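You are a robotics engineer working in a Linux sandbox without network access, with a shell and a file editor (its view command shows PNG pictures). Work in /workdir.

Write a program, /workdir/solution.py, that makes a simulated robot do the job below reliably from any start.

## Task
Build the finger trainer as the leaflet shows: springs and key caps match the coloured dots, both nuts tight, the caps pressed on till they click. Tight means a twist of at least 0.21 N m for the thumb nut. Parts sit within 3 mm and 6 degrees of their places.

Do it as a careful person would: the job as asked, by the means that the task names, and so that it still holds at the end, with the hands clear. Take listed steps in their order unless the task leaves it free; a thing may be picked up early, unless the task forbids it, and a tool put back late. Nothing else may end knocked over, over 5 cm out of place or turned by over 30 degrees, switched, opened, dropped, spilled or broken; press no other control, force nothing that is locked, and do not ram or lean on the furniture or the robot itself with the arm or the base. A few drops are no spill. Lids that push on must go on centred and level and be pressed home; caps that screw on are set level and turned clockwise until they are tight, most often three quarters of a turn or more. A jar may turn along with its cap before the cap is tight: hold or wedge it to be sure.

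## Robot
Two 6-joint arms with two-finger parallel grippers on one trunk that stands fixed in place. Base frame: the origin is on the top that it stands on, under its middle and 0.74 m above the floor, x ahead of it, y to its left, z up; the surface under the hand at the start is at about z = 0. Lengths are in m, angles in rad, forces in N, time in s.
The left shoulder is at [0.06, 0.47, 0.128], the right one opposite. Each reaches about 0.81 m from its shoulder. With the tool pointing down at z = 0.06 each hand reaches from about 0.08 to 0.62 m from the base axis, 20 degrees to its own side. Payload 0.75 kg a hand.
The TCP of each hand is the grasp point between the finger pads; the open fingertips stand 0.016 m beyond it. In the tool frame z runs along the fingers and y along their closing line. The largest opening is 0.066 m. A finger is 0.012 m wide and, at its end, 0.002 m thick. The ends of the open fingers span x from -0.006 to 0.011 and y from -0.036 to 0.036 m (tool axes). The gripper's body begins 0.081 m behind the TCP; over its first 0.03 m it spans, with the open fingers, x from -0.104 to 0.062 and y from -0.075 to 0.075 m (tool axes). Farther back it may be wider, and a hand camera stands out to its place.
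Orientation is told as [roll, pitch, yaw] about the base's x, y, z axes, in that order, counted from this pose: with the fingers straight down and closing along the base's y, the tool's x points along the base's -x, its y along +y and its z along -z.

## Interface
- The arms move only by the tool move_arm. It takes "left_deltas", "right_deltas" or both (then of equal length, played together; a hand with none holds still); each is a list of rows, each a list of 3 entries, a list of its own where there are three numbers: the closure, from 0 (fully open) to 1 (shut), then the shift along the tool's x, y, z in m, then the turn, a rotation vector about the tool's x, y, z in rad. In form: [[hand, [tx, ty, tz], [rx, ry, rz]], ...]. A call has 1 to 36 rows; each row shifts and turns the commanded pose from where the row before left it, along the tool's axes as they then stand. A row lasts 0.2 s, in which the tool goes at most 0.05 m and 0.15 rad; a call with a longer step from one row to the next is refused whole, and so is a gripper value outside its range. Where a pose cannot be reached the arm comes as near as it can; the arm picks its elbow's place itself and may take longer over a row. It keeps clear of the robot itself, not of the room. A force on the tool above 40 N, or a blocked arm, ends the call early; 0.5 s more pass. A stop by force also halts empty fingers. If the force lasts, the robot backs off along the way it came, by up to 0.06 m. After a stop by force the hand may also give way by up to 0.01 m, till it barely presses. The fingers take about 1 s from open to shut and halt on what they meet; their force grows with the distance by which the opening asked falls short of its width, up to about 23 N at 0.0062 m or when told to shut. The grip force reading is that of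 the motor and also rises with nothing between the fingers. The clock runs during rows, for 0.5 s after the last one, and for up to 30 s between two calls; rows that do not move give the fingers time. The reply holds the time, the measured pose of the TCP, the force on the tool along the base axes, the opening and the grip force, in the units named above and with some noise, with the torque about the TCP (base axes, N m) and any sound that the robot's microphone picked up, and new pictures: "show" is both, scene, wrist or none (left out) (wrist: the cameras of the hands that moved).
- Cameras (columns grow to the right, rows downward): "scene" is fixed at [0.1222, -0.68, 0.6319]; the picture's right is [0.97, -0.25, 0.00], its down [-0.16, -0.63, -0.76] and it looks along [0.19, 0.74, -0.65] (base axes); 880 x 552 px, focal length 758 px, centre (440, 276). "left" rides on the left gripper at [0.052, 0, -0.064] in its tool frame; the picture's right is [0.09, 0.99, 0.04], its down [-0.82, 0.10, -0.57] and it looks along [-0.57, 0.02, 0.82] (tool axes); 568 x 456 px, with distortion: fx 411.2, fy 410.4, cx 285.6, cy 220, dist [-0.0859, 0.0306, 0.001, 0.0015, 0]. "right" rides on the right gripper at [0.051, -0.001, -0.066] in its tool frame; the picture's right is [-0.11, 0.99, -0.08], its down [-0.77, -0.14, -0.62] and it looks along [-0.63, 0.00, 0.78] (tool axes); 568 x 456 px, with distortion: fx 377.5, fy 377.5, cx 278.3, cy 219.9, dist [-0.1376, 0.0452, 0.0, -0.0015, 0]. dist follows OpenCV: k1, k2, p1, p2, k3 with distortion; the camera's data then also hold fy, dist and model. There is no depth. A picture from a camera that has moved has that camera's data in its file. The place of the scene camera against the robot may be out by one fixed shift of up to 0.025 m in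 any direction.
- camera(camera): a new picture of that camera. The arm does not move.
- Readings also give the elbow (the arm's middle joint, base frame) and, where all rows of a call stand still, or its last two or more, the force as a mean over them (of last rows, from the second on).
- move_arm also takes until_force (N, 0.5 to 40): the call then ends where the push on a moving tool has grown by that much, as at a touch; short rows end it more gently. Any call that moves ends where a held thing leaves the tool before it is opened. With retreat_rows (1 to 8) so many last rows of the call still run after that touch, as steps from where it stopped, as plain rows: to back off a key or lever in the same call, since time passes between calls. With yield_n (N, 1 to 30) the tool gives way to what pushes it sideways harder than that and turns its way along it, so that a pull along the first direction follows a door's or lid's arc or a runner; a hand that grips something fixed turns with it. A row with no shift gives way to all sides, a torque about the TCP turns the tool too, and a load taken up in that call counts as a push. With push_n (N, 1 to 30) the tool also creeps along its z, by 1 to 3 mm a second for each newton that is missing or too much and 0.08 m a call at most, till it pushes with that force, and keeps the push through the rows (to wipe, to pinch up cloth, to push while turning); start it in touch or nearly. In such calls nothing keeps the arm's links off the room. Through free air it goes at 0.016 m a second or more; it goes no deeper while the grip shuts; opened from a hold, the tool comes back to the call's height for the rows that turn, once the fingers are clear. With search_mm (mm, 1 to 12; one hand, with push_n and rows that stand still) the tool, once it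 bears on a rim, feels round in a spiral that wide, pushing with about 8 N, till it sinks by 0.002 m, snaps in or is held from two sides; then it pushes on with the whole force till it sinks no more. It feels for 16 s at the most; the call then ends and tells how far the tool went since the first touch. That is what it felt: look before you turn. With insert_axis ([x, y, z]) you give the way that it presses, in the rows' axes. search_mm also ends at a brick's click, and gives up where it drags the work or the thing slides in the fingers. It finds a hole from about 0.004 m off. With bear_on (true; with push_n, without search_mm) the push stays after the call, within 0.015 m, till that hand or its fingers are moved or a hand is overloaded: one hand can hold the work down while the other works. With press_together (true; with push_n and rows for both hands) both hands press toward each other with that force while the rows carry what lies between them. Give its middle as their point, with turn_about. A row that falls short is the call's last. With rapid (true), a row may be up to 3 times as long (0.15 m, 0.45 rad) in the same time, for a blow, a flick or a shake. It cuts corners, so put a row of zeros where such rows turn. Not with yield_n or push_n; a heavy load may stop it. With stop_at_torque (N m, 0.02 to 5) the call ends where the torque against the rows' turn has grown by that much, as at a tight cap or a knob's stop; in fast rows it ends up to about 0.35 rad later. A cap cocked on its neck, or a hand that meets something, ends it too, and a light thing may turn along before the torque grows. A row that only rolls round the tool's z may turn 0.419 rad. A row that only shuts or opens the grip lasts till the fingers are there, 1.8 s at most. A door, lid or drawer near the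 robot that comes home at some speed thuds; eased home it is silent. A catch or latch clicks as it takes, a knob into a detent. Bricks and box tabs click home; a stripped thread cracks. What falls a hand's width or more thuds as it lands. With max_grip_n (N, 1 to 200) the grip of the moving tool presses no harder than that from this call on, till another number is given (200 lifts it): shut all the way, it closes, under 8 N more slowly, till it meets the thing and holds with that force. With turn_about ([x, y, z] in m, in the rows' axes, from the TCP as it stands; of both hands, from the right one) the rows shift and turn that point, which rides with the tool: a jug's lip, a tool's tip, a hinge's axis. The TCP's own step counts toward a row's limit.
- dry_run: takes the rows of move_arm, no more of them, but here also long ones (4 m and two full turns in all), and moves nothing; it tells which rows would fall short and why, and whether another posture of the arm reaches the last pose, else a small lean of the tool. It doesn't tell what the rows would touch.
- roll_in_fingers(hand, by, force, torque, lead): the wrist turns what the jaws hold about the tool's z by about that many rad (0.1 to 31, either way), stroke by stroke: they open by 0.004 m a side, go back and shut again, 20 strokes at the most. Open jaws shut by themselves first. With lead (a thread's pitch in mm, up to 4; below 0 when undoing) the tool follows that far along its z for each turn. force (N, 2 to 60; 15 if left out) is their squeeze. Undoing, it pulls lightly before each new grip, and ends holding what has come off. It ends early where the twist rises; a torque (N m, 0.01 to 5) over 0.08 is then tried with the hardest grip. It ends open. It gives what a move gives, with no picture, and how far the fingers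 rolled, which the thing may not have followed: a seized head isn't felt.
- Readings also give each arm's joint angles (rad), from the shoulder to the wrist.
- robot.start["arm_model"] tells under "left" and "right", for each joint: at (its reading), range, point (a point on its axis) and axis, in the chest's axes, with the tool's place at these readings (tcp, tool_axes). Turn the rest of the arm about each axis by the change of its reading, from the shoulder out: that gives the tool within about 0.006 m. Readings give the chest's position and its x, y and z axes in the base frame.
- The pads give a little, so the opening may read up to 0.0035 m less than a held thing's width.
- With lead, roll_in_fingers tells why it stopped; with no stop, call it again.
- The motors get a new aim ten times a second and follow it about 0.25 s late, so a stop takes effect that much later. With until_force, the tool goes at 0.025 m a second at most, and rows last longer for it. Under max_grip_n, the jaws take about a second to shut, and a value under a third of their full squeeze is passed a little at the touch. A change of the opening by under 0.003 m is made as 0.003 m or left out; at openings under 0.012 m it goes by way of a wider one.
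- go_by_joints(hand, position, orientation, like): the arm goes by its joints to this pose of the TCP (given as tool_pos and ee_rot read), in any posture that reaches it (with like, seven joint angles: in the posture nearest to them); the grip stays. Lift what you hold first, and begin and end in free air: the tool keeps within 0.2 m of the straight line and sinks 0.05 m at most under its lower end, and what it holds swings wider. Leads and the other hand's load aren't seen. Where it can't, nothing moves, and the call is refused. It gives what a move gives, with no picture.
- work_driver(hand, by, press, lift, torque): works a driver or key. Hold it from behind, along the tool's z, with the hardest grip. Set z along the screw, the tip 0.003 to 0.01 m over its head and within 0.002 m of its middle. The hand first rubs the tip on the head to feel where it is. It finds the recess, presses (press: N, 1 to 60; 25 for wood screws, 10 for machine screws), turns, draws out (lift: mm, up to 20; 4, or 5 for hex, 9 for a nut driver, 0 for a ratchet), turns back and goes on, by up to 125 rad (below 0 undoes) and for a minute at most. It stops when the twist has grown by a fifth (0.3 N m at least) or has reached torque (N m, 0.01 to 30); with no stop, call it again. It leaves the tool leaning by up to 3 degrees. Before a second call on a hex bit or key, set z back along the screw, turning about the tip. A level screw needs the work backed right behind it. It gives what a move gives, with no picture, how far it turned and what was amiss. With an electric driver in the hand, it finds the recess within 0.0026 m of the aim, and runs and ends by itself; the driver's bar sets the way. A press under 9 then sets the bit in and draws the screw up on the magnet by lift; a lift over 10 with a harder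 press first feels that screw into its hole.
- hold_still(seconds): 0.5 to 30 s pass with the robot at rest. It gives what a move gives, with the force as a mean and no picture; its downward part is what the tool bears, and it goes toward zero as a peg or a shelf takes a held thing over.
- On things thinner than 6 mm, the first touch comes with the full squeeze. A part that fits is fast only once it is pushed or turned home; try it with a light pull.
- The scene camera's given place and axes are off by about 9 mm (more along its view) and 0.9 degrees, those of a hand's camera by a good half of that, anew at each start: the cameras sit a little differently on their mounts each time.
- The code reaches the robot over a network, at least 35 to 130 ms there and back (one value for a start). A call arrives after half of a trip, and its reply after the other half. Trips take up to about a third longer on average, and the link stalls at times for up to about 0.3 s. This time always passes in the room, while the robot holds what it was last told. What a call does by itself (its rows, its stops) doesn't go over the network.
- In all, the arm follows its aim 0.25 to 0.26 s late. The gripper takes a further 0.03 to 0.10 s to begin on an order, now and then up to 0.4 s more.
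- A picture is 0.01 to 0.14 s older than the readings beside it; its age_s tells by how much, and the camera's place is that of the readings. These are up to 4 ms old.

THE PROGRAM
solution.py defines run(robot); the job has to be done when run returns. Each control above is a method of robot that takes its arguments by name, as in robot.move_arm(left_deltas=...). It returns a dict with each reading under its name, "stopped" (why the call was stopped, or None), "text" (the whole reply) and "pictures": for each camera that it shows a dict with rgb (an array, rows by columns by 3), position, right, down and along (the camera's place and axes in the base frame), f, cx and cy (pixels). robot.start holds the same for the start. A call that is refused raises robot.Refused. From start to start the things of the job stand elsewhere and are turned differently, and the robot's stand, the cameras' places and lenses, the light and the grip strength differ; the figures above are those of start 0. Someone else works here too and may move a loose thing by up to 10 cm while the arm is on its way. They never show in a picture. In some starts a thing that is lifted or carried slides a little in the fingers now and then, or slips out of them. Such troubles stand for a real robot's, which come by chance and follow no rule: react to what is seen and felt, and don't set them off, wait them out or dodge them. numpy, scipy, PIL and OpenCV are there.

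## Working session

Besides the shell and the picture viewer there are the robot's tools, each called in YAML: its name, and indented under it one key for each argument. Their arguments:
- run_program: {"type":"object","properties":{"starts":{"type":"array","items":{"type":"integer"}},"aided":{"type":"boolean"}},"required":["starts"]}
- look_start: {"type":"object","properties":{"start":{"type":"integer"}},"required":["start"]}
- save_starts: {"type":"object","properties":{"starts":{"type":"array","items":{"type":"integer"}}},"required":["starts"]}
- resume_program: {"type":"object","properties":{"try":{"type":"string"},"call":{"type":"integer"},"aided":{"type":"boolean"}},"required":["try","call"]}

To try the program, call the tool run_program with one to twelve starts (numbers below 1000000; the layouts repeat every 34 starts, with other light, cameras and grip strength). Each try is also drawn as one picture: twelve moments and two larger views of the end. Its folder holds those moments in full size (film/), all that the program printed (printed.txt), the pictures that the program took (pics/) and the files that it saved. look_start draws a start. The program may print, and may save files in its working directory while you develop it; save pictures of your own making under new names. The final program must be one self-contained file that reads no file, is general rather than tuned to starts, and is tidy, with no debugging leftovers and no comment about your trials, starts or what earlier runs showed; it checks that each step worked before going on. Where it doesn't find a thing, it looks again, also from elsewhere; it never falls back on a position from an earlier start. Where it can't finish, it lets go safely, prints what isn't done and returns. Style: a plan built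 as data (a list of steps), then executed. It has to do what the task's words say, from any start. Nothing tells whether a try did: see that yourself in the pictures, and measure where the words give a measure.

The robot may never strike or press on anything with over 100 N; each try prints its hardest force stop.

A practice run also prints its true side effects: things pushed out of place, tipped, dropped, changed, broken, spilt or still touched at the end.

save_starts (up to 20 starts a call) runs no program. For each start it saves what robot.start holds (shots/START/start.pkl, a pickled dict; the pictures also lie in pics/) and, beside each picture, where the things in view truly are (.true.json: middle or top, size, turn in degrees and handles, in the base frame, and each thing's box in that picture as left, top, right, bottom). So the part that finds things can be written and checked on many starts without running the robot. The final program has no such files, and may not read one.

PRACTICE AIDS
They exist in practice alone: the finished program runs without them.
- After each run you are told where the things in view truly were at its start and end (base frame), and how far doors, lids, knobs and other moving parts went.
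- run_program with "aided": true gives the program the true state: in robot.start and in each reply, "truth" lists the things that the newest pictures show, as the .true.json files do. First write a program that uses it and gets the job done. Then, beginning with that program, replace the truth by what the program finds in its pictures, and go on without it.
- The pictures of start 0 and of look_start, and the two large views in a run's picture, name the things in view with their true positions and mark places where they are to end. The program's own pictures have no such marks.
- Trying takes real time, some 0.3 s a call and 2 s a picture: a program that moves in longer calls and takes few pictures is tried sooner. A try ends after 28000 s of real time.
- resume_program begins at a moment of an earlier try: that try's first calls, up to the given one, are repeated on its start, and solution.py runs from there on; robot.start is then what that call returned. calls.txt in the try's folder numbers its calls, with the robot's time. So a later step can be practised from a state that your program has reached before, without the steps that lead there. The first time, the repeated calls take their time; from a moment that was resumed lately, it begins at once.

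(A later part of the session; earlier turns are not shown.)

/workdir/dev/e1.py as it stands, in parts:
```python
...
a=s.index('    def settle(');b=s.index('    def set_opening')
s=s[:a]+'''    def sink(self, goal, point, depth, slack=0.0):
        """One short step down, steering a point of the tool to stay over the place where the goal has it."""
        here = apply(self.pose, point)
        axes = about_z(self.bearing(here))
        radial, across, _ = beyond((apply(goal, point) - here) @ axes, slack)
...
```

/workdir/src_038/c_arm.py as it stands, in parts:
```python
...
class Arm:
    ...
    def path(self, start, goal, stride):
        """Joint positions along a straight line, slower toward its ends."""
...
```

run_program:
  starts: [114,115,116,117,118,119,120,121,122,123,124,125]

```text
start 114: the program ran to its end; ended at 1498 s after 1029 calls; force stops 0; side effects: none; picture: runs/039_start114/film.png
truly, at the start (base frame, m): trainer base middle [0.269, 0.055, 0.048], turned -82.0 degrees; black spring middle [0.25, 0.322, 0.022], turned 86.0 degrees; plunger middle [0.489, 0.139, 0.029], turned 27.0 degrees; blue spring middle [0.219, 0.306, 0.022], turned -18.0 degrees; plunger middle [0.459, 0.098, 0.032], turned -153.0 degrees; green spring middle [0.33, 0.311, 0.022], turned 55.0 degrees; plunger middle [0.497, -0.013, 0.029], turned -76.0 degrees; red spring middle [0.336, -0.223, 0.022], turned 8.0 degrees; plunger middle [0.488, 0.076, 0.029], turned 153.0 degrees; yellow spring middle [0.314, 0.254, 0.022], turned -65.0 degrees; plunger middle [0.46, -0.063, 0.032], turned 83.0 degrees; guide plate middle [0.381, 0.042, 0.022], turned 92.0 degrees; spacer middle [0.371, 0.273, 0.025], turned -170.0 degrees; spacer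 middle [0.277, 0.295, 0.025], turned 112.0 degrees; black key cap middle [0.291, -0.234, 0.014], turned 146.0 degrees; blue key cap middle [0.402, -0.194, 0.014], turned 91.0 degrees
truly, at the end (base frame, m): trainer base middle [0.266, 0.053, 0.048], turned -83.0 degrees; black spring middle [0.27, 0.123, 0.042], turned 73.0 degrees; plunger middle [0.294, -0.014, 0.071], turned -26.0 degrees; plunger middle [0.27, 0.123, 0.071], turned 173.0 degrees; green spring middle [0.3, 0.057, 0.042], turned -109.0 degrees; plunger middle [0.3, 0.022, 0.071], turned -39.0 degrees; red spring middle [0.3, 0.022, 0.042], turned -173.0 degrees; plunger middle [0.289, 0.089, 0.071], turned 100.0 degrees; plunger middle [0.299, 0.058, 0.071], turned 129.0 degrees; guide plate middle [0.29, 0.055, 0.066], turned -83.0 degrees; spacer middle [0.276, 0.171, 0.044], turned 112.0 degrees; black key cap middle [0.27, 0.123, 0.093], turned -43.0 degrees; blue key cap middle [0.289, 0.089, 0.093], turned -132.0 degrees; green key cap middle [0.299, 0.058, 0.093], turned 152.0 degrees; red key cap middle [0.3, 0.022, 0.093], turned 32.0 degrees; yellow key cap middle [0.294, -0.014, 0.093], turned 149.0 degrees
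mount spacer: the spacer is not where it was
The finger trainer is built.

start 115: the program ran to its end; ended at 1364 s after 904 calls; force stops 0; side effects: none; picture: runs/039_start115/film.png
truly, at the start (base frame, m): trainer base middle [0.245, 0.036, 0.041], turned 80.0 degrees; black spring middle [0.295, 0.252, 0.017], turned 9.0 degrees; plunger middle [0.417, 0.232, 0.024], turned 59.0 degrees; blue spring middle [0.349, 0.242, 0.017], turned -16.0 degrees; plunger middle [0.458, 0.105, 0.027], turned 96.0 degrees; green spring middle [0.36, 0.288, 0.017], turned -130.0 degrees; plunger middle [0.497, -0.009, 0.024], turned 5.0 degrees; red spring middle [0.248, 0.299, 0.017], turned -36.0 degrees; plunger middle [0.493, 0.029, 0.024], turned 30.0 degrees; yellow spring middle [0.369, -0.182, 0.017], turned 93.0 degrees; plunger middle [0.484, -0.086, 0.024], turned 166.0 degrees; guide plate middle [0.395, 0.051, 0.017], turned -93.0 degrees; spacer middle [0.217, 0.277, 0.02], turned -77.0 degrees; spacer middle [0.29, 0.298, 0.02], turned -168.0 degrees; black key cap middle [0.317, -0.221, 0.009], turned 154.0 degrees; blue key cap middle [0.234, -0.147, 0.009], turned 155.0 degrees
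truly, at the end (base frame, m): trainer base middle [0.244, 0.036, 0.041], turned 79.0 degrees; black spring middle [0.221, -0.027, 0.036], turned -40.0 degrees; plunger middle [0.212, 0.042, 0.064], turned -2.0 degrees; plunger middle [0.212, 0.009, 0.064], turned 55.0 degrees; plunger middle [0.222, 0.072, 0.064], turned -18.0 degrees; plunger middle [0.221, -0.026, 0.064], turned -176.0 degrees; guide plate middle [0.221, 0.04, 0.059], turned 79.0 degrees; black key cap middle [0.221, -0.026, 0.085], turned -56.0 degrees; blue key cap middle [0.212, 0.009, 0.085], turned 123.0 degrees; green key cap middle [0.212, 0.042, 0.085], turned -162.0 degrees; red key cap middle [0.222, 0.072, 0.085], turned -125.0 degrees; yellow key cap middle [0.238, 0.105, 0.085], turned -152.0 degrees; thumb nut middle [0.242, 0.149, 0.07], turned -118.0 degrees; thumb nut middle [0.201, -0.07, 0.07], turned -152.0 degrees; yellow plug middle [0.264, -0.45, 0.008], turned 101.0 degrees; green plug middle [0.302, -0.407, 0.008], turned -117.0 degrees
The finger trainer is built.

start 116: the program ran to its end; ended at 1495 s after 965 calls; force stops 0; side effects: none; picture: runs/039_start116/film.png
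truly, at the start (base frame, m): trainer base middle [0.258, -0.004, 0.04], turned -87.0 degrees; black spring middle [0.293, 0.159, 0.017], turned 110.0 degrees; plunger middle [0.433, 0.104, 0.027], turned 33.0 degrees; blue spring middle [0.3, 0.206, 0.017], turned -151.0 degrees; plunger middle [0.436, 0.055, 0.027], turned -177.0 degrees; green spring middle [0.297, 0.253, 0.017], turned -100.0 degrees; plunger middle [0.439, 0.006, 0.027], turned -166.0 degrees; red spring middle [0.309, -0.148, 0.017], turned -96.0 degrees; plunger middle [0.499, -0.036, 0.008], turned -19.0 degrees; yellow spring middle [0.222, 0.209, 0.017], turned -137.0 degrees; plunger middle [0.448, -0.134, 0.024], turned -161.0 degrees; guide plate middle [0.369, 0.004, 0.017], turned -82.0 degrees; spacer middle [0.336, 0.262, 0.02], turned -152.0 degrees; spacer middle [0.249, 0.228, 0.02], turned 44.0 degrees; black key cap middle [0.235, -0.238, 0.01], turned -52.0 degrees; blue key cap middle [0.365, -0.146, 0.01], turned -104.0 degrees
truly, at the end (base frame, m): trainer base middle [0.255, -0.004, 0.04], turned -86.0 degrees; plunger middle [0.277, -0.066, 0.062], turned -4.0 degrees; plunger middle [0.284, -0.034, 0.062], turned -150.0 degrees; guide plate middle [0.277, -0.003, 0.057], turned -86.0 degrees; black key cap middle [0.261, 0.059, 0.082], turned 102.0 degrees; blue key cap middle [0.279, 0.029, 0.082], turned 55.0 degrees; green key cap middle [0.286, -0.002, 0.082], turned -125.0 degrees; red key cap middle [0.284, -0.034, 0.082], turned 19.0 degrees; yellow key cap middle [0.277, -0.066, 0.082], turned -120.0 degrees; thumb nut middle [0.27, 0.102, 0.068], turned -168.0 degrees; thumb nut middle [0.283, -0.107, 0.068], turned 151.0 degrees; muscle stimulator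 middle [0.325, -0.366, 0.049], turned 3.0 degrees; green plug middle [0.28, -0.452, 0.01], turned -77.0 degrees; yellow plug middle [0.235, -0.49, 0.01], turned 94.0 degrees; black plug middle [0.262, -0.518, 0.01], turned -63.0 degrees; red plug middle [0.253, -0.555, 0.01], turned 111.0 degrees
mount blue cap: the cap is not where it was
The finger trainer is built.

start 117: the program ran to its end; ended at 1478 s after 950 calls; force stops 0; side effects: none; picture: runs/039_start117/film.png
truly, at the start (base frame, m): trainer base middle [0.242, -0.034, 0.043], turned -87.0 degrees; black spring middle [0.323, 0.167, 0.018], turned 147.0 degrees; plunger middle [0.436, 0.084, 0.028], turned 171.0 degrees; blue spring middle [0.243, 0.229, 0.018], turned -46.0 degrees; plunger middle [0.439, 0.03, 0.028], turned -55.0 degrees; green spring middle [0.292, 0.222, 0.018], turned -87.0 degrees; plunger middle [0.442, -0.023, 0.028], turned -104.0 degrees; red spring middle [0.307, 0.09, 0.018], turned -115.0 degrees; plunger middle [0.445, -0.077, 0.028], turned 37.0 degrees; yellow spring middle [0.198, 0.204, 0.018], turned 22.0 degrees; plunger middle [0.48, -0.122, 0.025], turned -109.0 degrees; guide plate middle [0.365, -0.03, 0.018], turned 94.0 degrees; spacer middle [0.341, 0.238, 0.021], turned -151.0 degrees; spacer middle [0.327, -0.274, 0.021], turned 156.0 degrees; black key cap middle [0.225, -0.311, 0.01], turned 138.0 degrees; blue key cap middle [0.343, -0.211, 0.01], turned 50.0 degrees
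truly, at the end (base frame, m): trainer base middle [0.239, -0.035, 0.043], turned -87.0 degrees; plunger middle [0.248, 0.035, 0.067], turned -69.0 degrees; guide plate middle [0.263, -0.034, 0.062], turned -87.0 degrees; black key cap middle [0.248, 0.035, 0.089], turned -59.0 degrees; blue key cap middle [0.266, 0.002, 0.089], turned 164.0 degrees; green key cap middle [0.274, -0.032, 0.089], turned 135.0 degrees; red key cap middle [0.271, -0.067, 0.089], turned 13.0 degrees; yellow key cap middle [0.262, -0.103, 0.089], turned 139.0 degrees; thumb nut middle [0.257, 0.083, 0.074], turned -144.0 degrees; thumb nut middle [0.268, -0.15, 0.074], turned -60.0 degrees; muscle stimulator middle [0.317, -0.396, 0.047], turned 3.0 degrees; green plug middle [0.224, -0.488, 0.008], turned -87.0 degrees; yellow plug middle [0.24, -0.506, 0.008], turned -111.0 degrees; black plug middle [0.228, -0.551, 0.008], turned -87.0 degrees; red plug middle [0.229, -0.582, 0.008], turned 97.0 degrees; blue plug middle [0.231, -0.613, 0.008], turned 94.0 degrees
mount black spring: the spring is not where it was
The finger trainer is built.

start 118: the program ran to its end; ended at 1479 s after 958 calls; force stops 0; side effects: none; picture: runs/039_start118/film.png
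truly, at the start (base frame, m): trainer base middle [0.304, -0.009, 0.04], turned -88.0 degrees; black spring middle [0.27, 0.209, 0.018], turned 55.0 degrees; plunger middle [0.466, 0.168, 0.024], turned -138.0 degrees; blue spring middle [0.327, 0.132, 0.018], turned 111.0 degrees; plunger middle [0.534, 0.038, 0.007], turned -75.0 degrees; green spring middle [0.368, 0.204, 0.018], turned 171.0 degrees; plunger middle [0.476, -0.003, 0.027], turned -89.0 degrees; red spring middle [0.264, 0.262, 0.009], turned -33.0 degrees; plunger middle [0.544, -0.1, 0.009], turned 124.0 degrees; yellow spring middle [0.33, 0.212, 0.018], turned -120.0 degrees; plunger middle [0.525, -0.056, 0.015], turned -53.0 degrees; guide plate middle [0.416, -0.007, 0.018], turned 90.0 degrees; spacer middle [0.369, 0.27, 0.011], turned -101.0 degrees; spacer middle [0.394, -0.238, 0.02], turned -2.0 degrees; black key cap middle [0.346, -0.245, 0.011], turned 71.0 degrees; blue key cap middle [0.424, 0.169, 0.011], turned 49.0 degrees
truly, at the end (base frame, m): trainer base middle [0.302, -0.008, 0.04], turned -89.0 degrees; black spring middle [0.31, 0.052, 0.035], turned 64.0 degrees; plunger middle [0.325, 0.023, 0.06], turned -177.0 degrees; plunger middle [0.319, -0.067, 0.06], turned -48.0 degrees; plunger middle [0.311, 0.053, 0.06], turned -58.0 degrees; plunger middle [0.328, -0.036, 0.06], turned 134.0 degrees; plunger middle [0.331, -0.006, 0.06], turned 18.0 degrees; guide plate middle [0.322, -0.007, 0.056], turned -89.0 degrees; black key cap middle [0.311, 0.053, 0.079], turned -118.0 degrees; blue key cap middle [0.325, 0.023, 0.079], turned 31.0 degrees; green key cap middle [0.331, -0.006, 0.079], turned 159.0 degrees; red key cap middle [0.328, -0.036, 0.079],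 turned -12.0 degrees; yellow key cap middle [0.319, -0.067, 0.079], turned -78.0 degrees; thumb nut middle [0.324, -0.107, 0.066], turned 28.0 degrees; thumb nut middle [0.32, 0.093, 0.066], turned 80.0 degrees; muscle stimulator middle [0.36, -0.372, 0.052], turned 2.0 degrees
The finger trainer is built.

start 119: the program ran to its end; ended at 1480 s after 997 calls; force stops 0; side effects: none; picture: runs/039_start119/film.png
truly, at the start (base frame, m): trainer base middle [0.269, -0.001, 0.047], turned -89.0 degrees; black spring middle [0.274, 0.201, 0.023], turned -109.0 degrees; plunger middle [0.466, 0.191, 0.03], turned -72.0 degrees; blue spring middle [0.247, 0.247, 0.023], turned 59.0 degrees; plunger middle [0.454, 0.047, 0.033], turned -126.0 degrees; green spring middle [0.365, -0.201, 0.023], turned -170.0 degrees; plunger middle [0.493, -0.035, 0.03], turned -93.0 degrees; red spring middle [0.34, 0.157, 0.023], turned 61.0 degrees; plunger middle [0.491, 0.026, 0.03], turned -110.0 degrees; yellow spring middle [0.352, 0.204, 0.023], turned -172.0 degrees; plunger middle [0.498, -0.08, 0.03], turned 178.0 degrees; guide plate middle [0.38, -0.01, 0.023], turned 98.0 degrees; spacer middle [0.325, 0.243, 0.026], turned 60.0 degrees; spacer middle [0.3, 0.176, 0.026], turned 33.0 degrees; black key cap middle [0.424, 0.229, 0.015], turned -77.0 degrees; blue key cap middle [0.474, -0.237, 0.015], turned -53.0 degrees
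truly, at the end (base frame, m): trainer base middle [0.265, -0.002, 0.047], turned -90.0 degrees; black spring middle [0.275, 0.065, 0.042], turned -170.0 degrees; plunger middle [0.285, -0.069, 0.07], turned -142.0 degrees; plunger middle [0.275, 0.065, 0.07], turned -165.0 degrees; plunger middle [0.298, -0.002, 0.07], turned -22.0 degrees; plunger middle [0.292, 0.032, 0.07], turned 3.0 degrees; plunger middle [0.295, -0.034, 0.07], turned -141.0 degrees; guide plate middle [0.288, -0.001, 0.065], turned -90.0 degrees; spacer middle [0.287, 0.111, 0.044], turned 13.0 degrees; black key cap middle [0.275, 0.065, 0.092], turned -87.0 degrees; blue key cap middle [0.292, 0.032, 0.092], turned 106.0 degrees; green key cap middle [0.298, -0.002, 0.092], turned 103.0 degrees; red key cap middle [0.295, -0.034, 0.092], turned -49.0 degrees; yellow key cap middle [0.285, -0.069, 0.092], turned 142.0 degrees; thumb nut middle [0.287, 0.11, 0.076], turned 31.0 degrees; thumb nut middle [0.288, -0.114, 0.076], turned 118.0 degrees
mount yellow spring: the spring cannot get to its place as it is held
The finger trainer is built.

start 120: the program ran to its end; ended at 1353 s after 935 calls; force stops 0; side effects: none; picture: runs/039_start120/film.png
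truly, at the start (base frame, m): trainer base middle [0.273, 0.049, 0.05], turned -87.0 degrees; black spring middle [0.354, 0.211, 0.025], turned -47.0 degrees; blue spring middle [0.304, -0.113, 0.025], turned 148.0 degrees; plunger middle [0.462, 0.109, 0.035], turned -88.0 degrees; green spring middle [0.317, 0.227, 0.025], turned 14.0 degrees; plunger middle [0.497, -0.087, 0.032], turned -164.0 degrees; red spring middle [0.22, 0.252, 0.025], turned 1.0 degrees; plunger middle [0.466, 0.003, 0.035], turned -177.0 degrees; yellow spring middle [0.318, 0.326, 0.025], turned 79.0 degrees; plunger middle [0.501, -0.004, 0.032], turned -129.0 degrees; guide plate middle [0.388, 0.057, 0.025], turned -82.0 degrees; spacer middle [0.259, 0.226, 0.028], turned -62.0 degrees; spacer middle [0.299, 0.26, 0.028], turned 35.0 degrees; black key cap middle [0.444, -0.124, 0.017], turned -158.0 degrees; blue key cap middle [0.252, -0.15, 0.017], turned 172.0 degrees; green key cap middle [0.32, -0.196, 0.017], turned -82.0 degrees
truly, at the end (base frame, m): trainer base middle [0.271, 0.048, 0.05], turned -88.0 degrees; black spring middle [0.28, 0.116, 0.044], turned -115.0 degrees; plunger middle [0.291, -0.02, 0.074], turned 8.0 degrees; plunger middle [0.28, 0.116, 0.074], turned -128.0 degrees; green spring middle [0.304, 0.049, 0.044], turned 16.0 degrees; plunger middle [0.301, 0.016, 0.074], turned -134.0 degrees; plunger middle [0.297, 0.083, 0.074], turned -125.0 degrees; plunger middle [0.305, 0.05, 0.074], turned -97.0 degrees; guide plate middle [0.295, 0.048, 0.069], turned -88.0 degrees; black key cap middle [0.28, 0.116, 0.095], turned -137.0 degrees; blue key cap middle [0.297, 0.083, 0.095], turned -157.0 degrees; green key cap middle [0.305, 0.05,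 0.095], turned 139.0 degrees; red key cap middle [0.301, 0.016, 0.095], turned -90.0 degrees; yellow key cap middle [0.291, -0.02, 0.095], turned 62.0 degrees; thumb nut middle [0.291, 0.164, 0.08], turned -110.0 degrees; thumb nut middle [0.297, -0.066, 0.08], turned 120.0 degrees
The finger trainer is built.

start 121: the program ran to its end; ended at 1627 s after 1005 calls; force stops 0; side effects: none; picture: runs/039_start121/film.png
truly, at the start (base frame, m): trainer base middle [0.252, 0.027, 0.044], turned -86.0 degrees; black spring middle [0.29, 0.23, 0.021], turned 1.0 degrees; plunger middle [0.446, 0.226, 0.027], turned 15.0 degrees; blue spring middle [0.329, 0.19, 0.021], turned 39.0 degrees; plunger middle [0.435, 0.089, 0.03], turned -162.0 degrees; green spring middle [0.305, 0.284, 0.021], turned -175.0 degrees; plunger middle [0.438, 0.039, 0.03], turned -86.0 degrees; red spring middle [0.206, 0.289, 0.021], turned 173.0 degrees; plunger middle [0.475, -0.013, 0.027], turned 147.0 degrees; yellow spring middle [0.315, -0.21, 0.021], turned -150.0 degrees; plunger middle [0.475, -0.077, 0.027], turned 135.0 degrees; guide plate middle [0.365, 0.033, 0.021], turned 89.0 degrees; spacer middle [0.291, 0.322, 0.004], turned -176.0 degrees; spacer middle [0.239, 0.19, 0.023], turned 24.0 degrees; black key cap middle [0.287, -0.18, 0.012], turned -164.0 degrees; blue key cap middle [0.363, -0.163, 0.012], turned 113.0 degrees
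truly, at the end (base frame, m): trainer base middle [0.25, 0.028, 0.044], turned -86.0 degrees; plunger middle [0.271, -0.035, 0.066], turned -50.0 degrees; plunger middle [0.257, 0.094, 0.066], turned -178.0 degrees; green spring middle [0.282, 0.03, 0.039], turned 20.0 degrees; plunger middle [0.275, 0.062, 0.066], turned -102.0 degrees; red spring middle [0.28, -0.003, 0.039], turned -21.0 degrees; plunger middle [0.282, 0.03, 0.066], turned -150.0 degrees; plunger middle [0.28, -0.002, 0.066], turned -162.0 degrees; guide plate middle [0.272, 0.029, 0.062], turned -86.0 degrees; spacer middle [0.279, -0.08, 0.041], turned -19.0 degrees; black key cap middle [0.257, 0.094, 0.087], turned 50.0 degrees; blue key cap middle [0.275, 0.062, 0.087], turned 157.0 degrees; green key cap middle [0.282, 0.03, 0.087], turned 142.0 degrees; red key cap middle [0.28, -0.002, 0.087], turned 31.0 degrees; yellow key cap middle [0.271, -0.035, 0.087], turned -47.0 degrees; thumb nut middle [0.265, 0.137, 0.072], turned -143.0 degrees
mount red spring: the spring did not stay where it was put
mount spacer: the spacer is not where it seemed to lie
The finger trainer is built.

start 122: the program ran to its end; ended at 1559 s after 958 calls; force stops 0; side effects: none; picture: runs/039_start122/film.png
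truly, at the start (base frame, m): trainer base middle [0.285, -0.016, 0.04], turned -101.0 degrees; black spring middle [0.258, 0.188, 0.017], turned -27.0 degrees; plunger middle [0.524, 0.161, 0.008], turned 118.0 degrees; blue spring middle [0.268, -0.232, 0.017], turned 143.0 degrees; plunger middle [0.458, 0.031, 0.027], turned -163.0 degrees; green spring middle [0.289, 0.21, 0.017], turned 135.0 degrees; plunger middle [0.516, -0.06, 0.008], turned 102.0 degrees; red spring middle [0.279, 0.244, 0.017], turned -113.0 degrees; plunger middle [0.433, -0.158, 0.024], turned -53.0 degrees; yellow spring middle [0.29, 0.168, 0.017], turned 5.0 degrees; plunger middle [0.455, -0.115, 0.027], turned -27.0 degrees; guide plate middle [0.389, -0.014, 0.017], turned -93.0 degrees; spacer middle [0.356, 0.194, 0.02], turned -13.0 degrees; spacer middle [0.322, 0.188, 0.02], turned 114.0 degrees; black key cap middle [0.377, -0.234, 0.01], turned 48.0 degrees; blue key cap middle [0.326, -0.274, 0.01], turned 54.0 degrees
truly, at the end (base frame, m): trainer base middle [0.28, -0.016, 0.04], turned -100.0 degrees; black spring middle [0.301, 0.044, 0.035], turned 74.0 degrees; plunger middle [0.302, 0.045, 0.061], turned 146.0 degrees; guide plate middle [0.301, -0.019, 0.057], turned -101.0 degrees; black key cap middle [0.302, 0.045, 0.082], turned -164.0 degrees; blue key cap middle [0.31, 0.011, 0.082], turned -117.0 degrees; green key cap middle [0.31, -0.021, 0.082], turned 103.0 degrees; red key cap middle [0.3, -0.051, 0.082], turned 98.0 degrees; yellow key cap middle [0.286, -0.08, 0.082], turned -30.0 degrees; thumb nut middle [0.32, 0.083, 0.067], turned -63.0 degrees; thumb nut middle [0.282, -0.123, 0.067], turned -84.0 degrees; muscle stimulator middle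 [0.316, -0.38, 0.049], turned -1.0 degrees; green plug middle [0.278, -0.463, 0.01], turned 18.0 degrees; yellow plug middle [0.216, -0.497, 0.01], turned 90.0 degrees; black plug middle [0.256, -0.528, 0.01], turned -100.0 degrees; red plug middle [0.215, -0.559, 0.01], turned 87.0 degrees
mount yellow spring: the spring cannot get to its place as it is held
The finger trainer is built.

start 123: the program ran to its end; ended at 1534 s after 962 calls; force stops 0; side effects: none; picture: runs/039_start123/film.png
truly, at the start (base frame, m): trainer base middle [0.28, 0.037, 0.037], turned -83.0 degrees; black spring middle [0.315, 0.182, 0.015], turned -137.0 degrees; plunger middle [0.402, 0.259, 0.021], turned -24.0 degrees; blue spring middle [0.238, 0.3, 0.006], turned 133.0 degrees; plunger middle [0.449, 0.104, 0.024], turned -83.0 degrees; green spring middle [0.37, -0.145, 0.015], turned 118.0 degrees; plunger middle [0.454, 0.058, 0.024], turned 66.0 degrees; red spring middle [0.292, 0.279, 0.015], turned 85.0 degrees; plunger middle [0.529, -0.054, 0.005], turned -16.0 degrees; yellow spring middle [0.337, 0.247, 0.015], turned 50.0 degrees; plunger middle [0.522, 0.027, 0.006], turned -105.0 degrees; guide plate middle [0.387, 0.051, 0.015], turned 103.0 degrees; spacer middle [0.326, 0.297, 0.018], turned 2.0 degrees; spacer middle [0.24, 0.182, 0.018], turned 38.0 degrees; black key cap middle [0.482, -0.214, -0.002], turned 19.0 degrees; blue key cap middle [0.366, -0.226, -0.002], turned 85.0 degrees
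truly, at the end (base frame, m): trainer base middle [0.28, 0.036, 0.037], turned -84.0 degrees; black spring middle [0.284, 0.098, 0.032], turned -110.0 degrees; plunger middle [0.31, 0.039, 0.058], turned -47.0 degrees; plunger middle [0.285, 0.098, 0.058], turned -96.0 degrees; green spring middle [0.309, 0.039, 0.032], turned 165.0 degrees; plunger middle [0.301, 0.069, 0.058], turned 42.0 degrees; red spring middle [0.308, 0.009, 0.032], turned -79.0 degrees; plunger middle [0.308, 0.009, 0.058], turned 137.0 degrees; plunger middle [0.303, -0.023, 0.058], turned -107.0 degrees; guide plate middle [0.3, 0.038, 0.054], turned -84.0 degrees; spacer middle [0.311, -0.063, 0.035], turned -175.0 degrees; black key cap middle [0.285, 0.098, 0.078], turned -164.0 degrees; blue key cap middle [0.301, 0.069, 0.078], turned -88.0 degrees; green key cap middle [0.31, 0.039, 0.078], turned -10.0 degrees; red key cap middle [0.308, 0.009, 0.078], turned 92.0 degrees; yellow key cap middle [0.303, -0.023, 0.078], turned -160.0 degrees
The finger trainer is built.

start 124: the program ran to its end; ended at 1462 s after 931 calls; force stops 0; side effects: none; picture: runs/039_start124/film.png
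truly, at the start (base frame, m): trainer base middle [0.265, 0.032, 0.041], turned -80.0 degrees; black spring middle [0.29, 0.321, 0.01], turned 102.0 degrees; plunger middle [0.417, 0.272, 0.025], turned -22.0 degrees; blue spring middle [0.348, 0.195, 0.019], turned -127.0 degrees; plunger middle [0.493, 0.119, 0.01], turned 167.0 degrees; green spring middle [0.279, 0.217, 0.019], turned -113.0 degrees; plunger middle [0.436, 0.067, 0.028], turned 45.0 degrees; red spring middle [0.245, 0.285, 0.019], turned 175.0 degrees; plunger middle [0.441, 0.02, 0.028], turned 136.0 degrees; yellow spring middle [0.272, 0.258, 0.019], turned -55.0 degrees; plunger middle [0.481, -0.053, 0.025], turned -81.0 degrees; guide plate middle [0.374, 0.056, 0.019], turned -78.0 degrees; spacer middle [0.298, 0.298, 0.022], turned 31.0 degrees; spacer middle [0.333, -0.165, 0.022], turned 12.0 degrees; black key cap middle [0.268, -0.227, 0.002], turned 103.0 degrees; blue key cap middle [0.404, 0.308, 0.012], turned -110.0 degrees
truly, at the end (base frame, m): trainer base middle [0.262, 0.032, 0.041], turned -80.0 degrees; plunger middle [0.289, -0.025, 0.062], turned -72.0 degrees; blue spring middle [0.282, 0.066, 0.036], turned -117.0 degrees; plunger middle [0.294, 0.007, 0.062], turned 179.0 degrees; green spring middle [0.292, 0.037, 0.036], turned -113.0 degrees; plunger middle [0.263, 0.093, 0.062], turned 37.0 degrees; red spring middle [0.294, 0.006, 0.036], turned -15.0 degrees; plunger middle [0.282, 0.066, 0.062], turned 126.0 degrees; plunger middle [0.293, 0.037, 0.062], turned -2.0 degrees; guide plate middle [0.283, 0.035, 0.058], turned -80.0 degrees; black key cap middle [0.263, 0.093, 0.082], turned -76.0 degrees; blue key cap middle [0.282, 0.066, 0.082],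 turned 90.0 degrees; green key cap middle [0.293, 0.037, 0.082], turned -120.0 degrees; red key cap middle [0.294, 0.007, 0.082], turned 129.0 degrees; yellow key cap middle [0.289, -0.025, 0.082], turned -5.0 degrees; thumb nut middle [0.266, 0.136, 0.068], turned 5.0 degrees
mount yellow nut: the nut is not where it was
The finger trainer is built.

start 125: the program ran to its end; ended at 1534 s after 981 calls; force stops 0; side effects: none; picture: runs/039_start125/film.png
truly, at the start (base frame, m): trainer base middle [0.318, -0.05, 0.043], turned -85.0 degrees; black spring middle [0.292, 0.14, 0.021], turned 147.0 degrees; plunger middle [0.441, 0.145, 0.027], turned 91.0 degrees; blue spring middle [0.242, 0.168, 0.021], turned -90.0 degrees; plunger middle [0.516, 0.001, 0.027], turned -132.0 degrees; green spring middle [0.274, 0.109, 0.021], turned -172.0 degrees; plunger middle [0.549, -0.036, 0.012], turned -87.0 degrees; red spring middle [0.368, 0.22, 0.011], turned 147.0 degrees; plunger middle [0.49, -0.096, 0.03], turned 44.0 degrees; yellow spring middle [0.369, 0.1, 0.021], turned -142.0 degrees; plunger middle [0.494, -0.143, 0.03], turned 11.0 degrees; guide plate middle [0.415, -0.055, 0.021], turned 91.0 degrees; spacer middle [0.295, 0.21, 0.013], turned -155.0 degrees; spacer middle [0.445, -0.32, 0.013], turned -36.0 degrees; black key cap middle [0.391, -0.287, 0.013], turned 101.0 degrees; blue key cap middle [0.317, -0.287, 0.013], turned -116.0 degrees
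truly, at the end (base frame, m): trainer base middle [0.312, -0.051, 0.043], turned -87.0 degrees; plunger middle [0.341, -0.08, 0.064], turned -96.0 degrees; plunger middle [0.333, -0.111, 0.064], turned -128.0 degrees; plunger middle [0.336, -0.018, 0.064], turned 87.0 degrees; plunger middle [0.343, -0.048, 0.064], turned 74.0 degrees; guide plate middle [0.334, -0.049, 0.06], turned -87.0 degrees; black key cap middle [0.319, 0.011, 0.084], turned -96.0 degrees; blue key cap middle [0.336, -0.018, 0.084], turned 57.0 degrees; green key cap middle [0.343, -0.048, 0.084], turned 5.0 degrees; red key cap middle [0.341, -0.08, 0.084], turned -132.0 degrees; yellow key cap middle [0.333, -0.111, 0.084], turned -95.0 degrees; thumb nut middle [0.339, -0.153, 0.07], turned -82.0 degrees; thumb nut middle [0.327, 0.053, 0.07], turned 10.0 degrees; muscle stimulator middle [0.387, -0.423, 0.054], turned 5.0 degrees; green plug middle [0.331, -0.532, 0.013], turned -38.0 degrees; yellow plug middle [0.298, -0.556, 0.013], turned 90.0 degrees
mount red spring: the spring is not where it was
mount spacer: the spacer did not stay where it was put
The finger trainer is built.
```

```bash
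cd /workdir; ls runs/039_start114 runs/039_start114/film; ls runs/039_start114/pics | wc -l; ls runs/039_start114/pics | tail -5; sed -n '1,3p;640,646p' runs/039_start114/calls.txt | cut -c1-400; cmp solution.py runs/039_start114/solution.py && echo same; cat runs/039_start114/printed.txt
```

```text
runs/039_start114:
calls.txt
film
film.png
pics
printed.txt
solution.py

runs/039_start114/film:
00_0s.png
01_37s.png
02_94s.png
03_135s.png
04_245s.png
05_345s.png
06_531s.png
07_734s.png
08_913s.png
09_1069s.png
10_1329s.png
11_1498s.png
360
969_right.png
970_right.json
970_right.png
980_right.json
980_right.png
1 1.2 s move_arm
2 2.0 s go_by_joints
3 4.6 s move_arm
640 931.0 s move_arm
641 934.8 s move_arm
642 934.9 s camera
643 936.0 s move_arm
644 936.8 s move_arm
645 940.8 s move_arm
646 941.8 s move_arm
same
mount spacer: the spacer is not where it was
The finger trainer is built.
```

View /workdir/runs/039_start125/film.png

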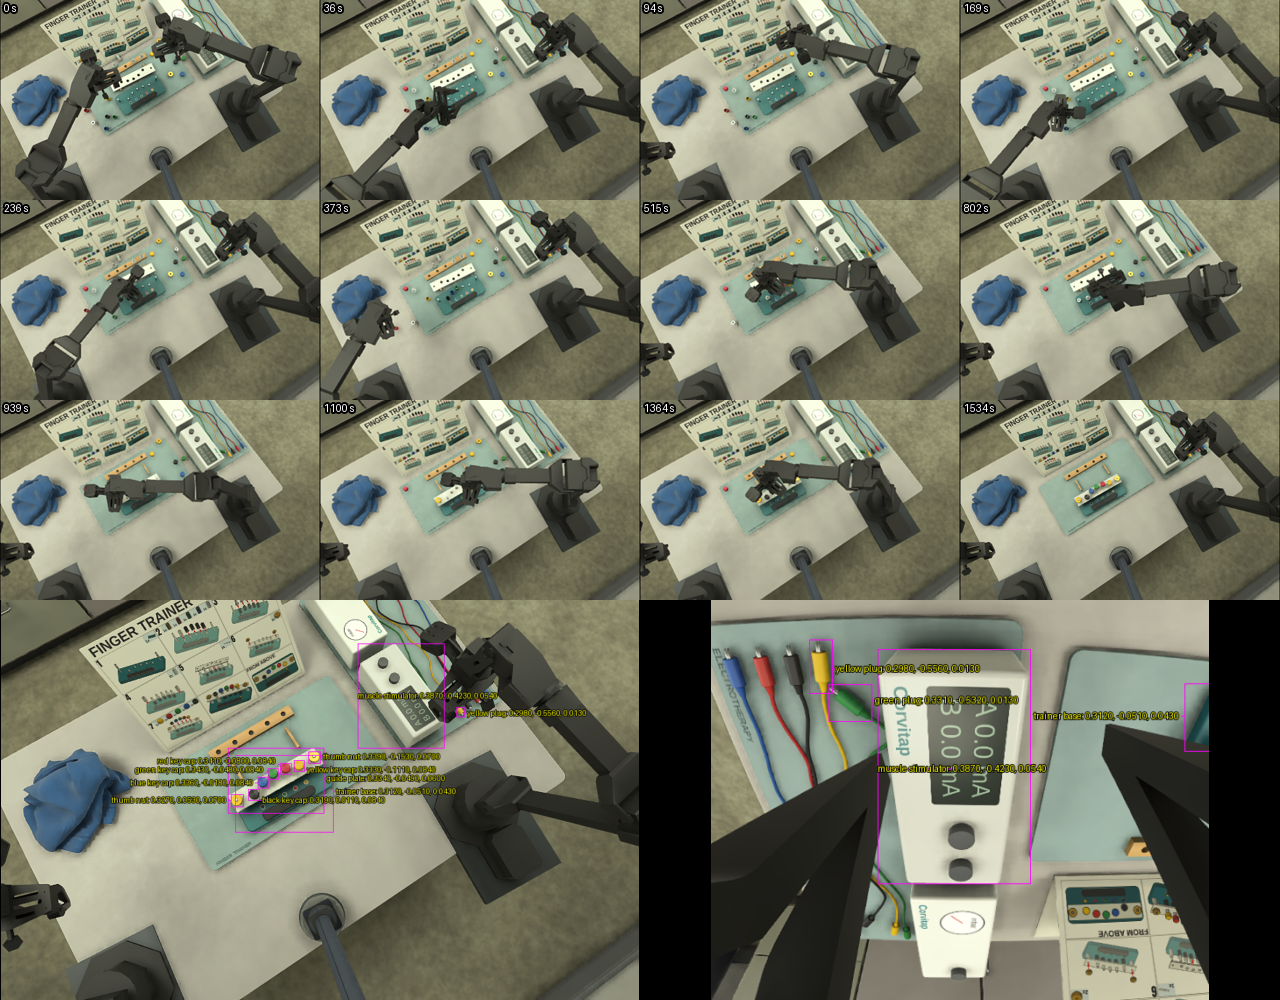

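```bash
cd /workdir && cat > dev/t62.py <<'E'
import glob,cv2,numpy as np,sys,os
run=sys.argv[1]
for name,k in (('a',-3),('b',-1)):
    ims=[]
    for d in sorted(glob.glob(f'runs/{run}_*')):
        fs=sorted(glob.glob(d+'/pics/*.png'),key=lambda f:int(os.path.basename(f).split('_')[0]))
        im=cv2.imread(fs[k]);cv2.putText(im,d[-3:]+' '+os.path.basename(fs[k]),(5,20),0,0.6,(0,0,255),2);ims.append(cv2.resize(im,None,fx=.85,fy=.85,interpolation=cv2.INTER_AREA))
    cv2.imwrite(f'view/{name}.png',np.vstack([np.hstack(ims[i:i+4]) for i in range(0,12,4)]))
E
python dev/t62.py 039; cat runs/039_start114/pics/980_right.json
```

```text
{"position": [0.308, -0.0023, 0.2079], "right": [-0.9907, -0.1304, 0.0366], "down": [-0.0693, 0.7201, 0.6904], "along": [-0.1164, 0.6816, -0.7224], "f": 373.9, "cx": 294.3, "cy": 227.9, "fy": 374.0, "dist": [-0.1501, 0.0321, 0.0002, -0.0, 0], "model": "radial", "age_s": 0.036}
```

View /workdir/view/a.png

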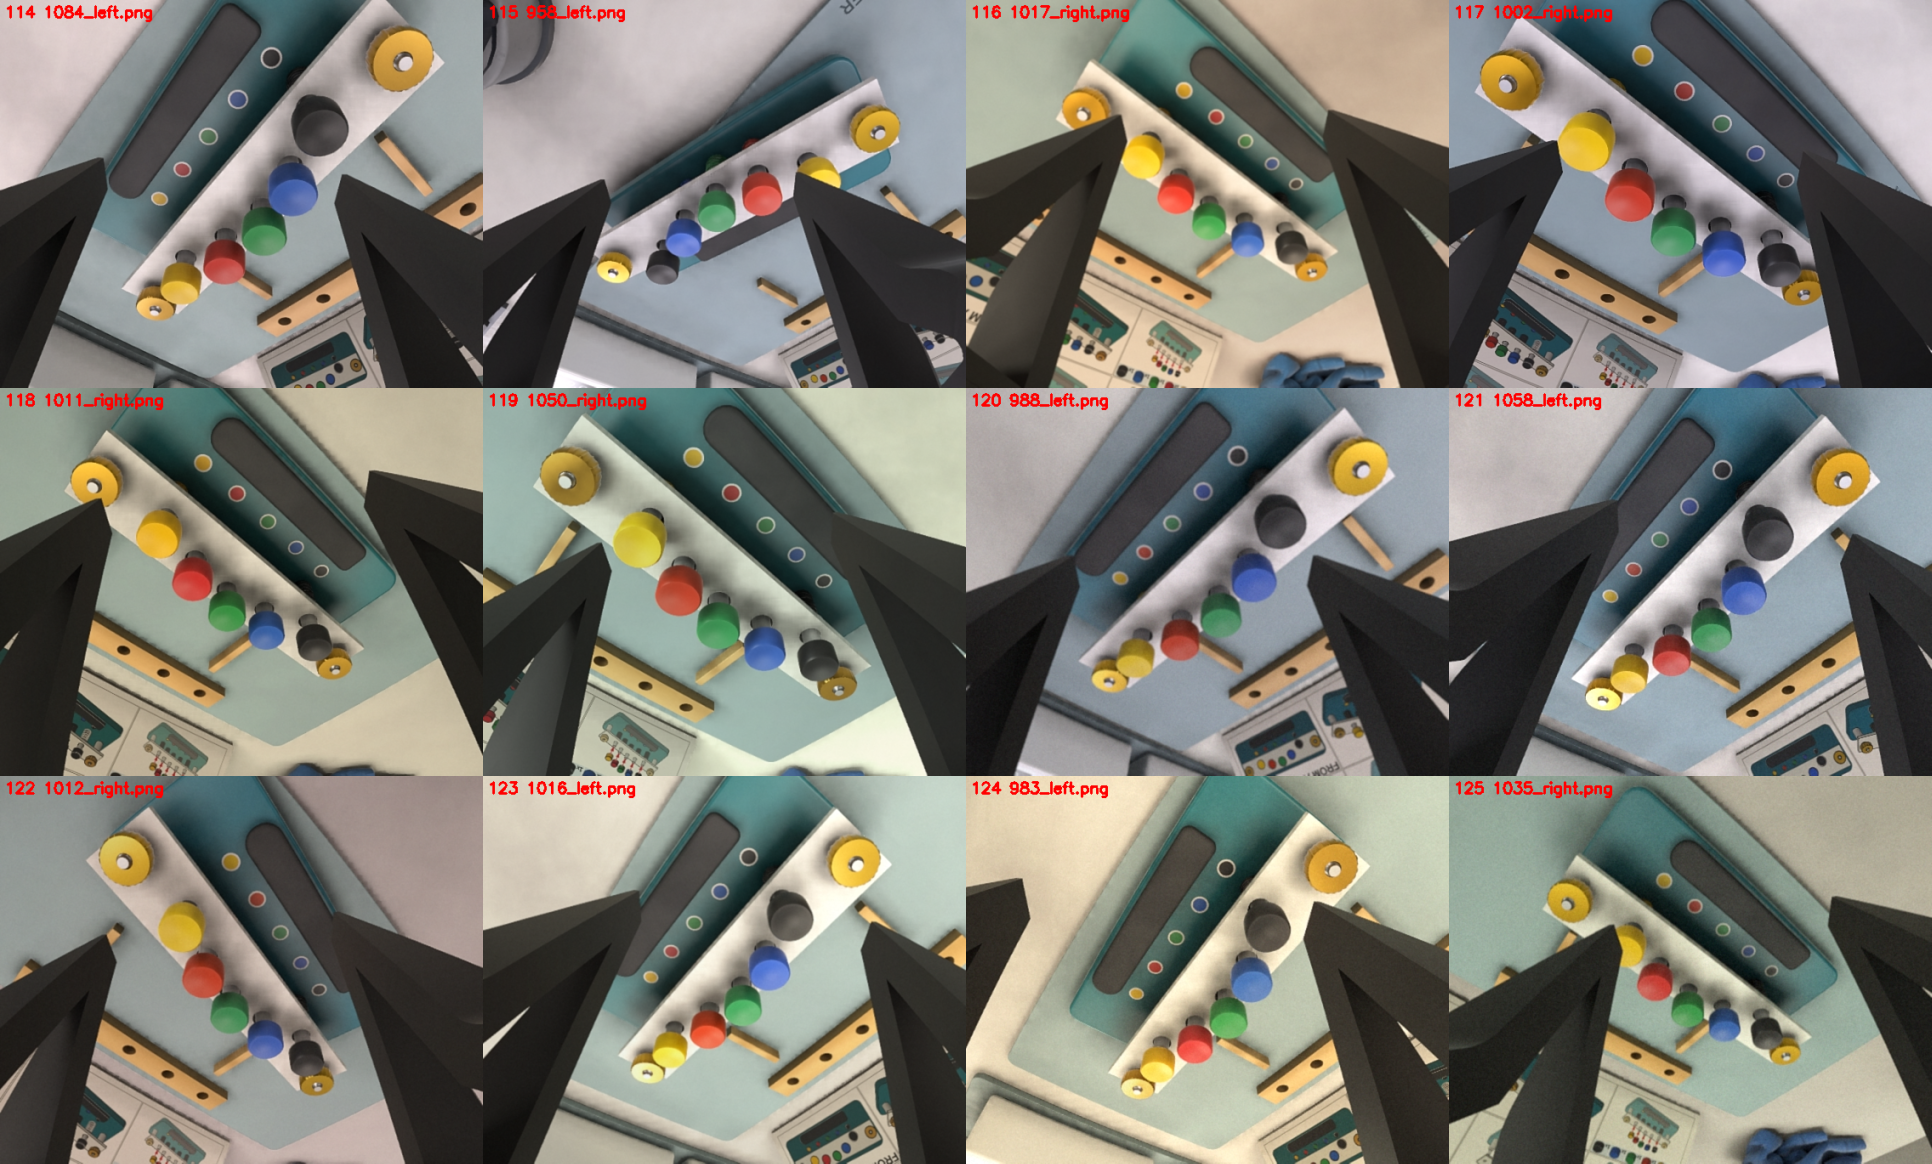

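```bash
cd /workdir && cat > dev/t63.py <<'E'
import glob,cv2,numpy as np,sys,os,json
run=sys.argv[1]
ims=[];tr=[]
def lab(f,d,s=.85):
    im=cv2.imread(f);cv2.putText(im,d[-3:]+' '+os.path.basename(f),(5,24),0,0.8,(0,0,255),2);return cv2.resize(im,None,fx=s,fy=s,interpolation=cv2.INTER_AREA)
for d in sorted(glob.glob(f'runs/{run}_*')):
    fs=sorted(glob.glob(d+'/pics/*.png'),key=lambda f:int(os.path.basename(f).split('_')[0]))
    js=[json.load(open(f[:-4]+'.json')) for f in fs]
    al=np.array([j['along'] for j in js])*1;al[:,1]=abs(al[:,1])
    au=[i for i in range(len(fs)-2) if np.abs(al[i:i+3]-al[-3:]).max()<0.16]
    T=[l for l in open(d+'/printed.txt').read().splitlines() if ':' in l]
    late=sum(' nut' in l or ' cap' in l for l in T)
    print(d,[os.path.basename(fs[i]) for i in au],T)
    ims.append(lab(fs[au[-5-late]+(2 if d.endswith('115') else 0)],d))
cv2.imwrite('view/a.png',np.vstack([np.hstack(ims[i:i+4]) for i in range(0,12,4)]))
E
python dev/t63.py 039
```

```text
runs/039_start114 ['423_left.png', '572_left.png', '618_left.png', '744_left.png', '891_left.png', '1084_left.png'] ['mount spacer: the spacer is not where it was']
runs/039_start115 ['506_left.png', '552_left.png', '676_left.png', '790_left.png', '958_left.png'] []
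runs/039_start116 ['458_right.png', '503_right.png', '633_right.png', '770_right.png', '830_right.png', '1017_right.png'] ['mount blue cap: the cap is not where it was']
runs/039_start117 ['077_right.png', '546_right.png', '591_right.png', '720_right.png', '850_right.png', '1002_right.png'] ['mount black spring: the spring is not where it was']
runs/039_start118 ['524_right.png', '582_right.png', '705_right.png', '842_right.png', '1011_right.png'] []
runs/039_start119 ['225_right.png', '563_right.png', '605_right.png', '722_left.png', '853_right.png', '1050_right.png'] ['mount yellow spring: the spring cannot get to its place as it is held']
runs/039_start120 ['488_left.png', '532_left.png', '665_left.png', '798_left.png', '988_left.png'] []
runs/039_start121 ['202_left.png', '531_left.png', '601_left.png', '643_left.png', '747_left.png', '867_left.png', '1058_left.png'] ['mount red spring: the spring did not stay where it was put', 'mount spacer: the spacer is not where it seemed to lie']
runs/039_start122 ['232_right.png', '557_right.png', '596_right.png', '735_right.png', '842_right.png', '1012_right.png'] ['mount yellow spring: the spring cannot get to its place as it is held']
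runs/039_start123 ['559_left.png', '603_left.png', '715_left.png', '837_left.png', '1016_left.png'] []
runs/039_start124 ['496_left.png', '538_left.png', '550_left.png', '702_left.png', '816_left.png', '983_left.png'] ['mount yellow nut: the nut is not where it was']
runs/039_start125 ['186_right.png', '535_right.png', '568_right.png', '613_right.png', '735_right.png', '842_right.png', '1035_right.png'] ['mount red spring: the spring is not where it was', 'mount spacer: the spacer did not stay where it was put']
```

View /workdir/view/a.png

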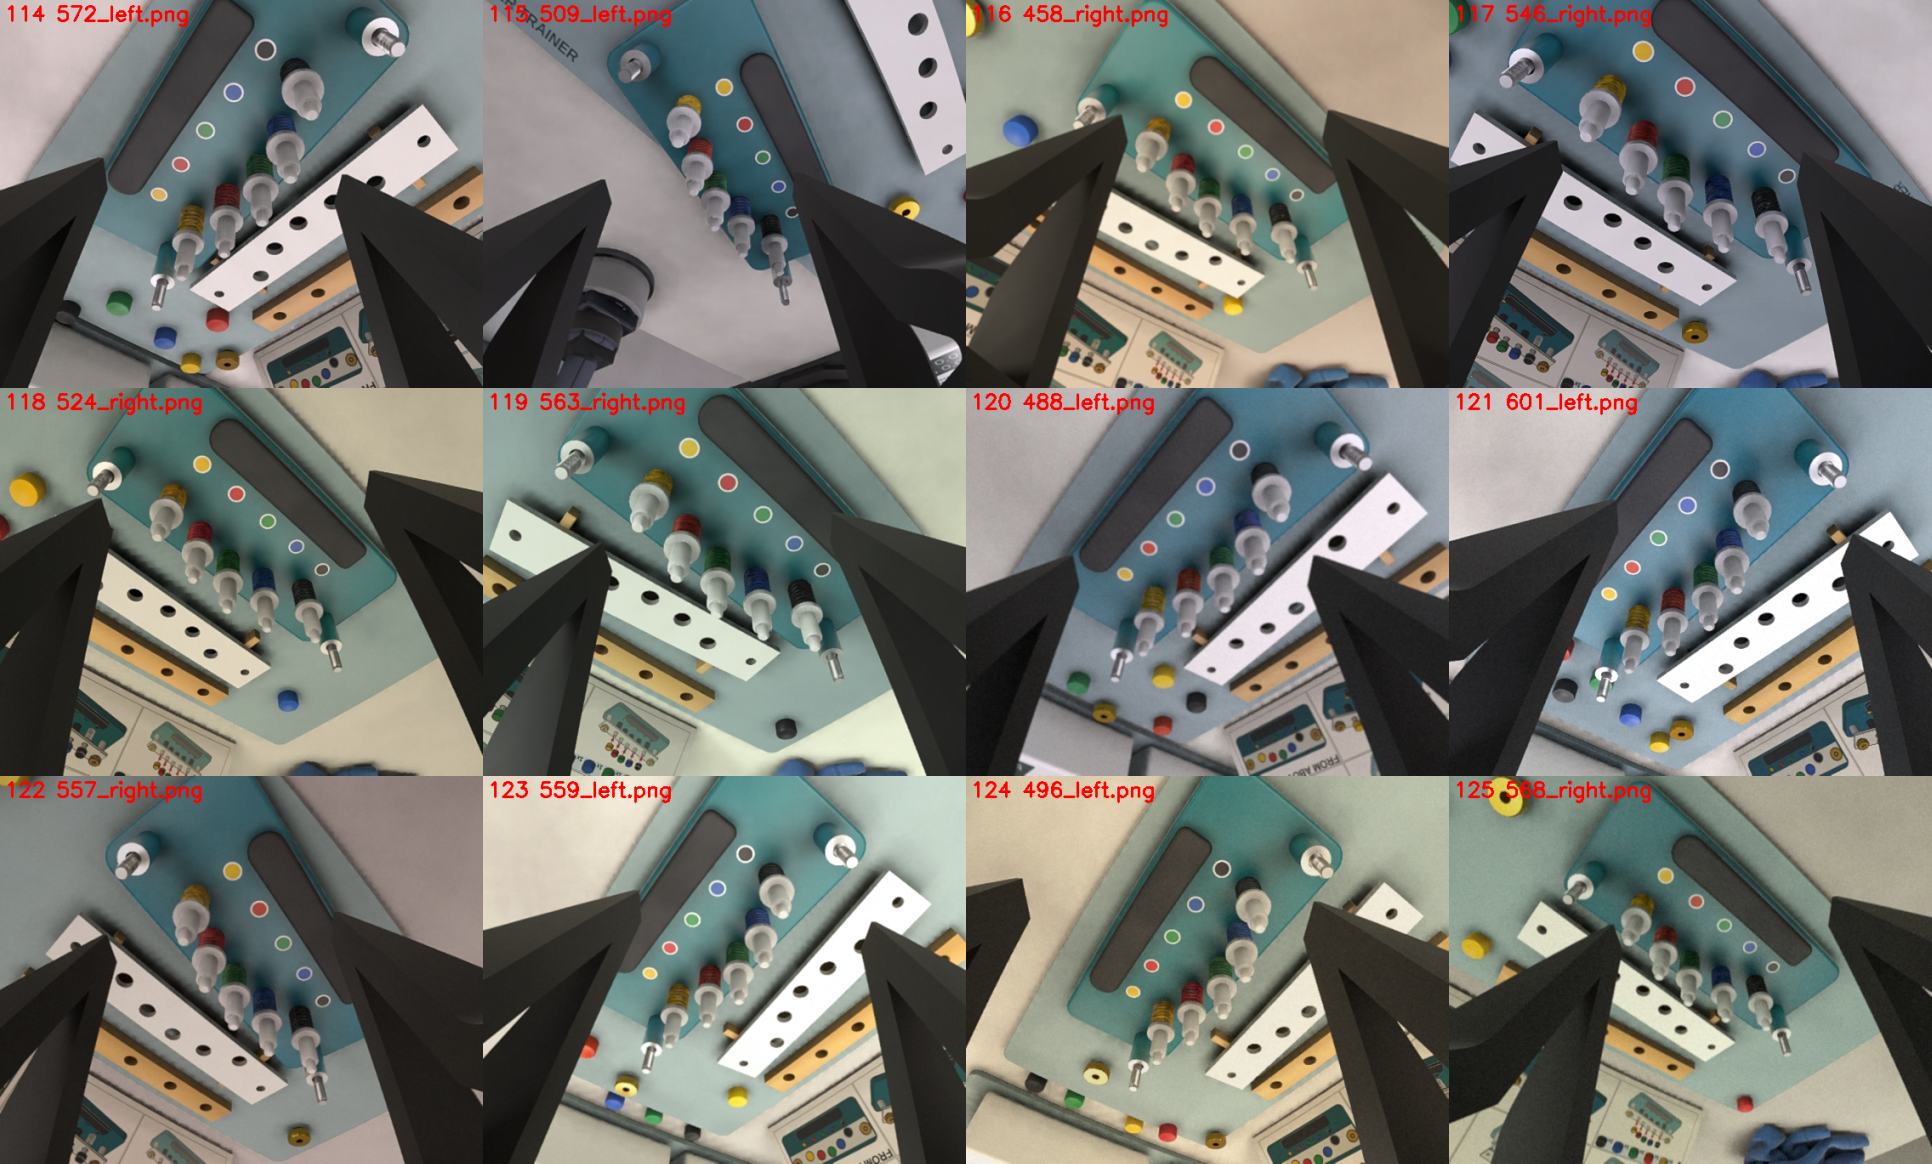

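```bash
cd /workdir && cat > dev/t64.py <<'E'
import glob,cv2,numpy as np,os
def row(s,n,k=6,after=1):
    d=f'runs/039_start{s}'
    fs=sorted(glob.glob(d+'/pics/*.png'),key=lambda f:int(os.path.basename(f).split('_')[0]))
    i=[int(os.path.basename(f).split('_')[0]) for f in fs].index(n);out=[]
    for f in fs[i-k+after:i+after]:
        im=cv2.imread(f);cv2.putText(im,f'{s} '+os.path.basename(f),(5,30),0,1,(0,0,255),2);out.append(cv2.resize(im,None,fx=.58,fy=.58,interpolation=cv2.INTER_AREA))
    return np.hstack(out)
cv2.imwrite('view/a.png',np.vstack([row(119,225),row(122,232),row(121,202),row(121,531),row(125,535)]))
cv2.imwrite('view/b.png',np.hstack([row(s,n,1,0) for s,n in ((114,423),(116,830),(117,77),(124,550),(125,186))]))
E
python dev/t64.py
```

```text
(no output)
```

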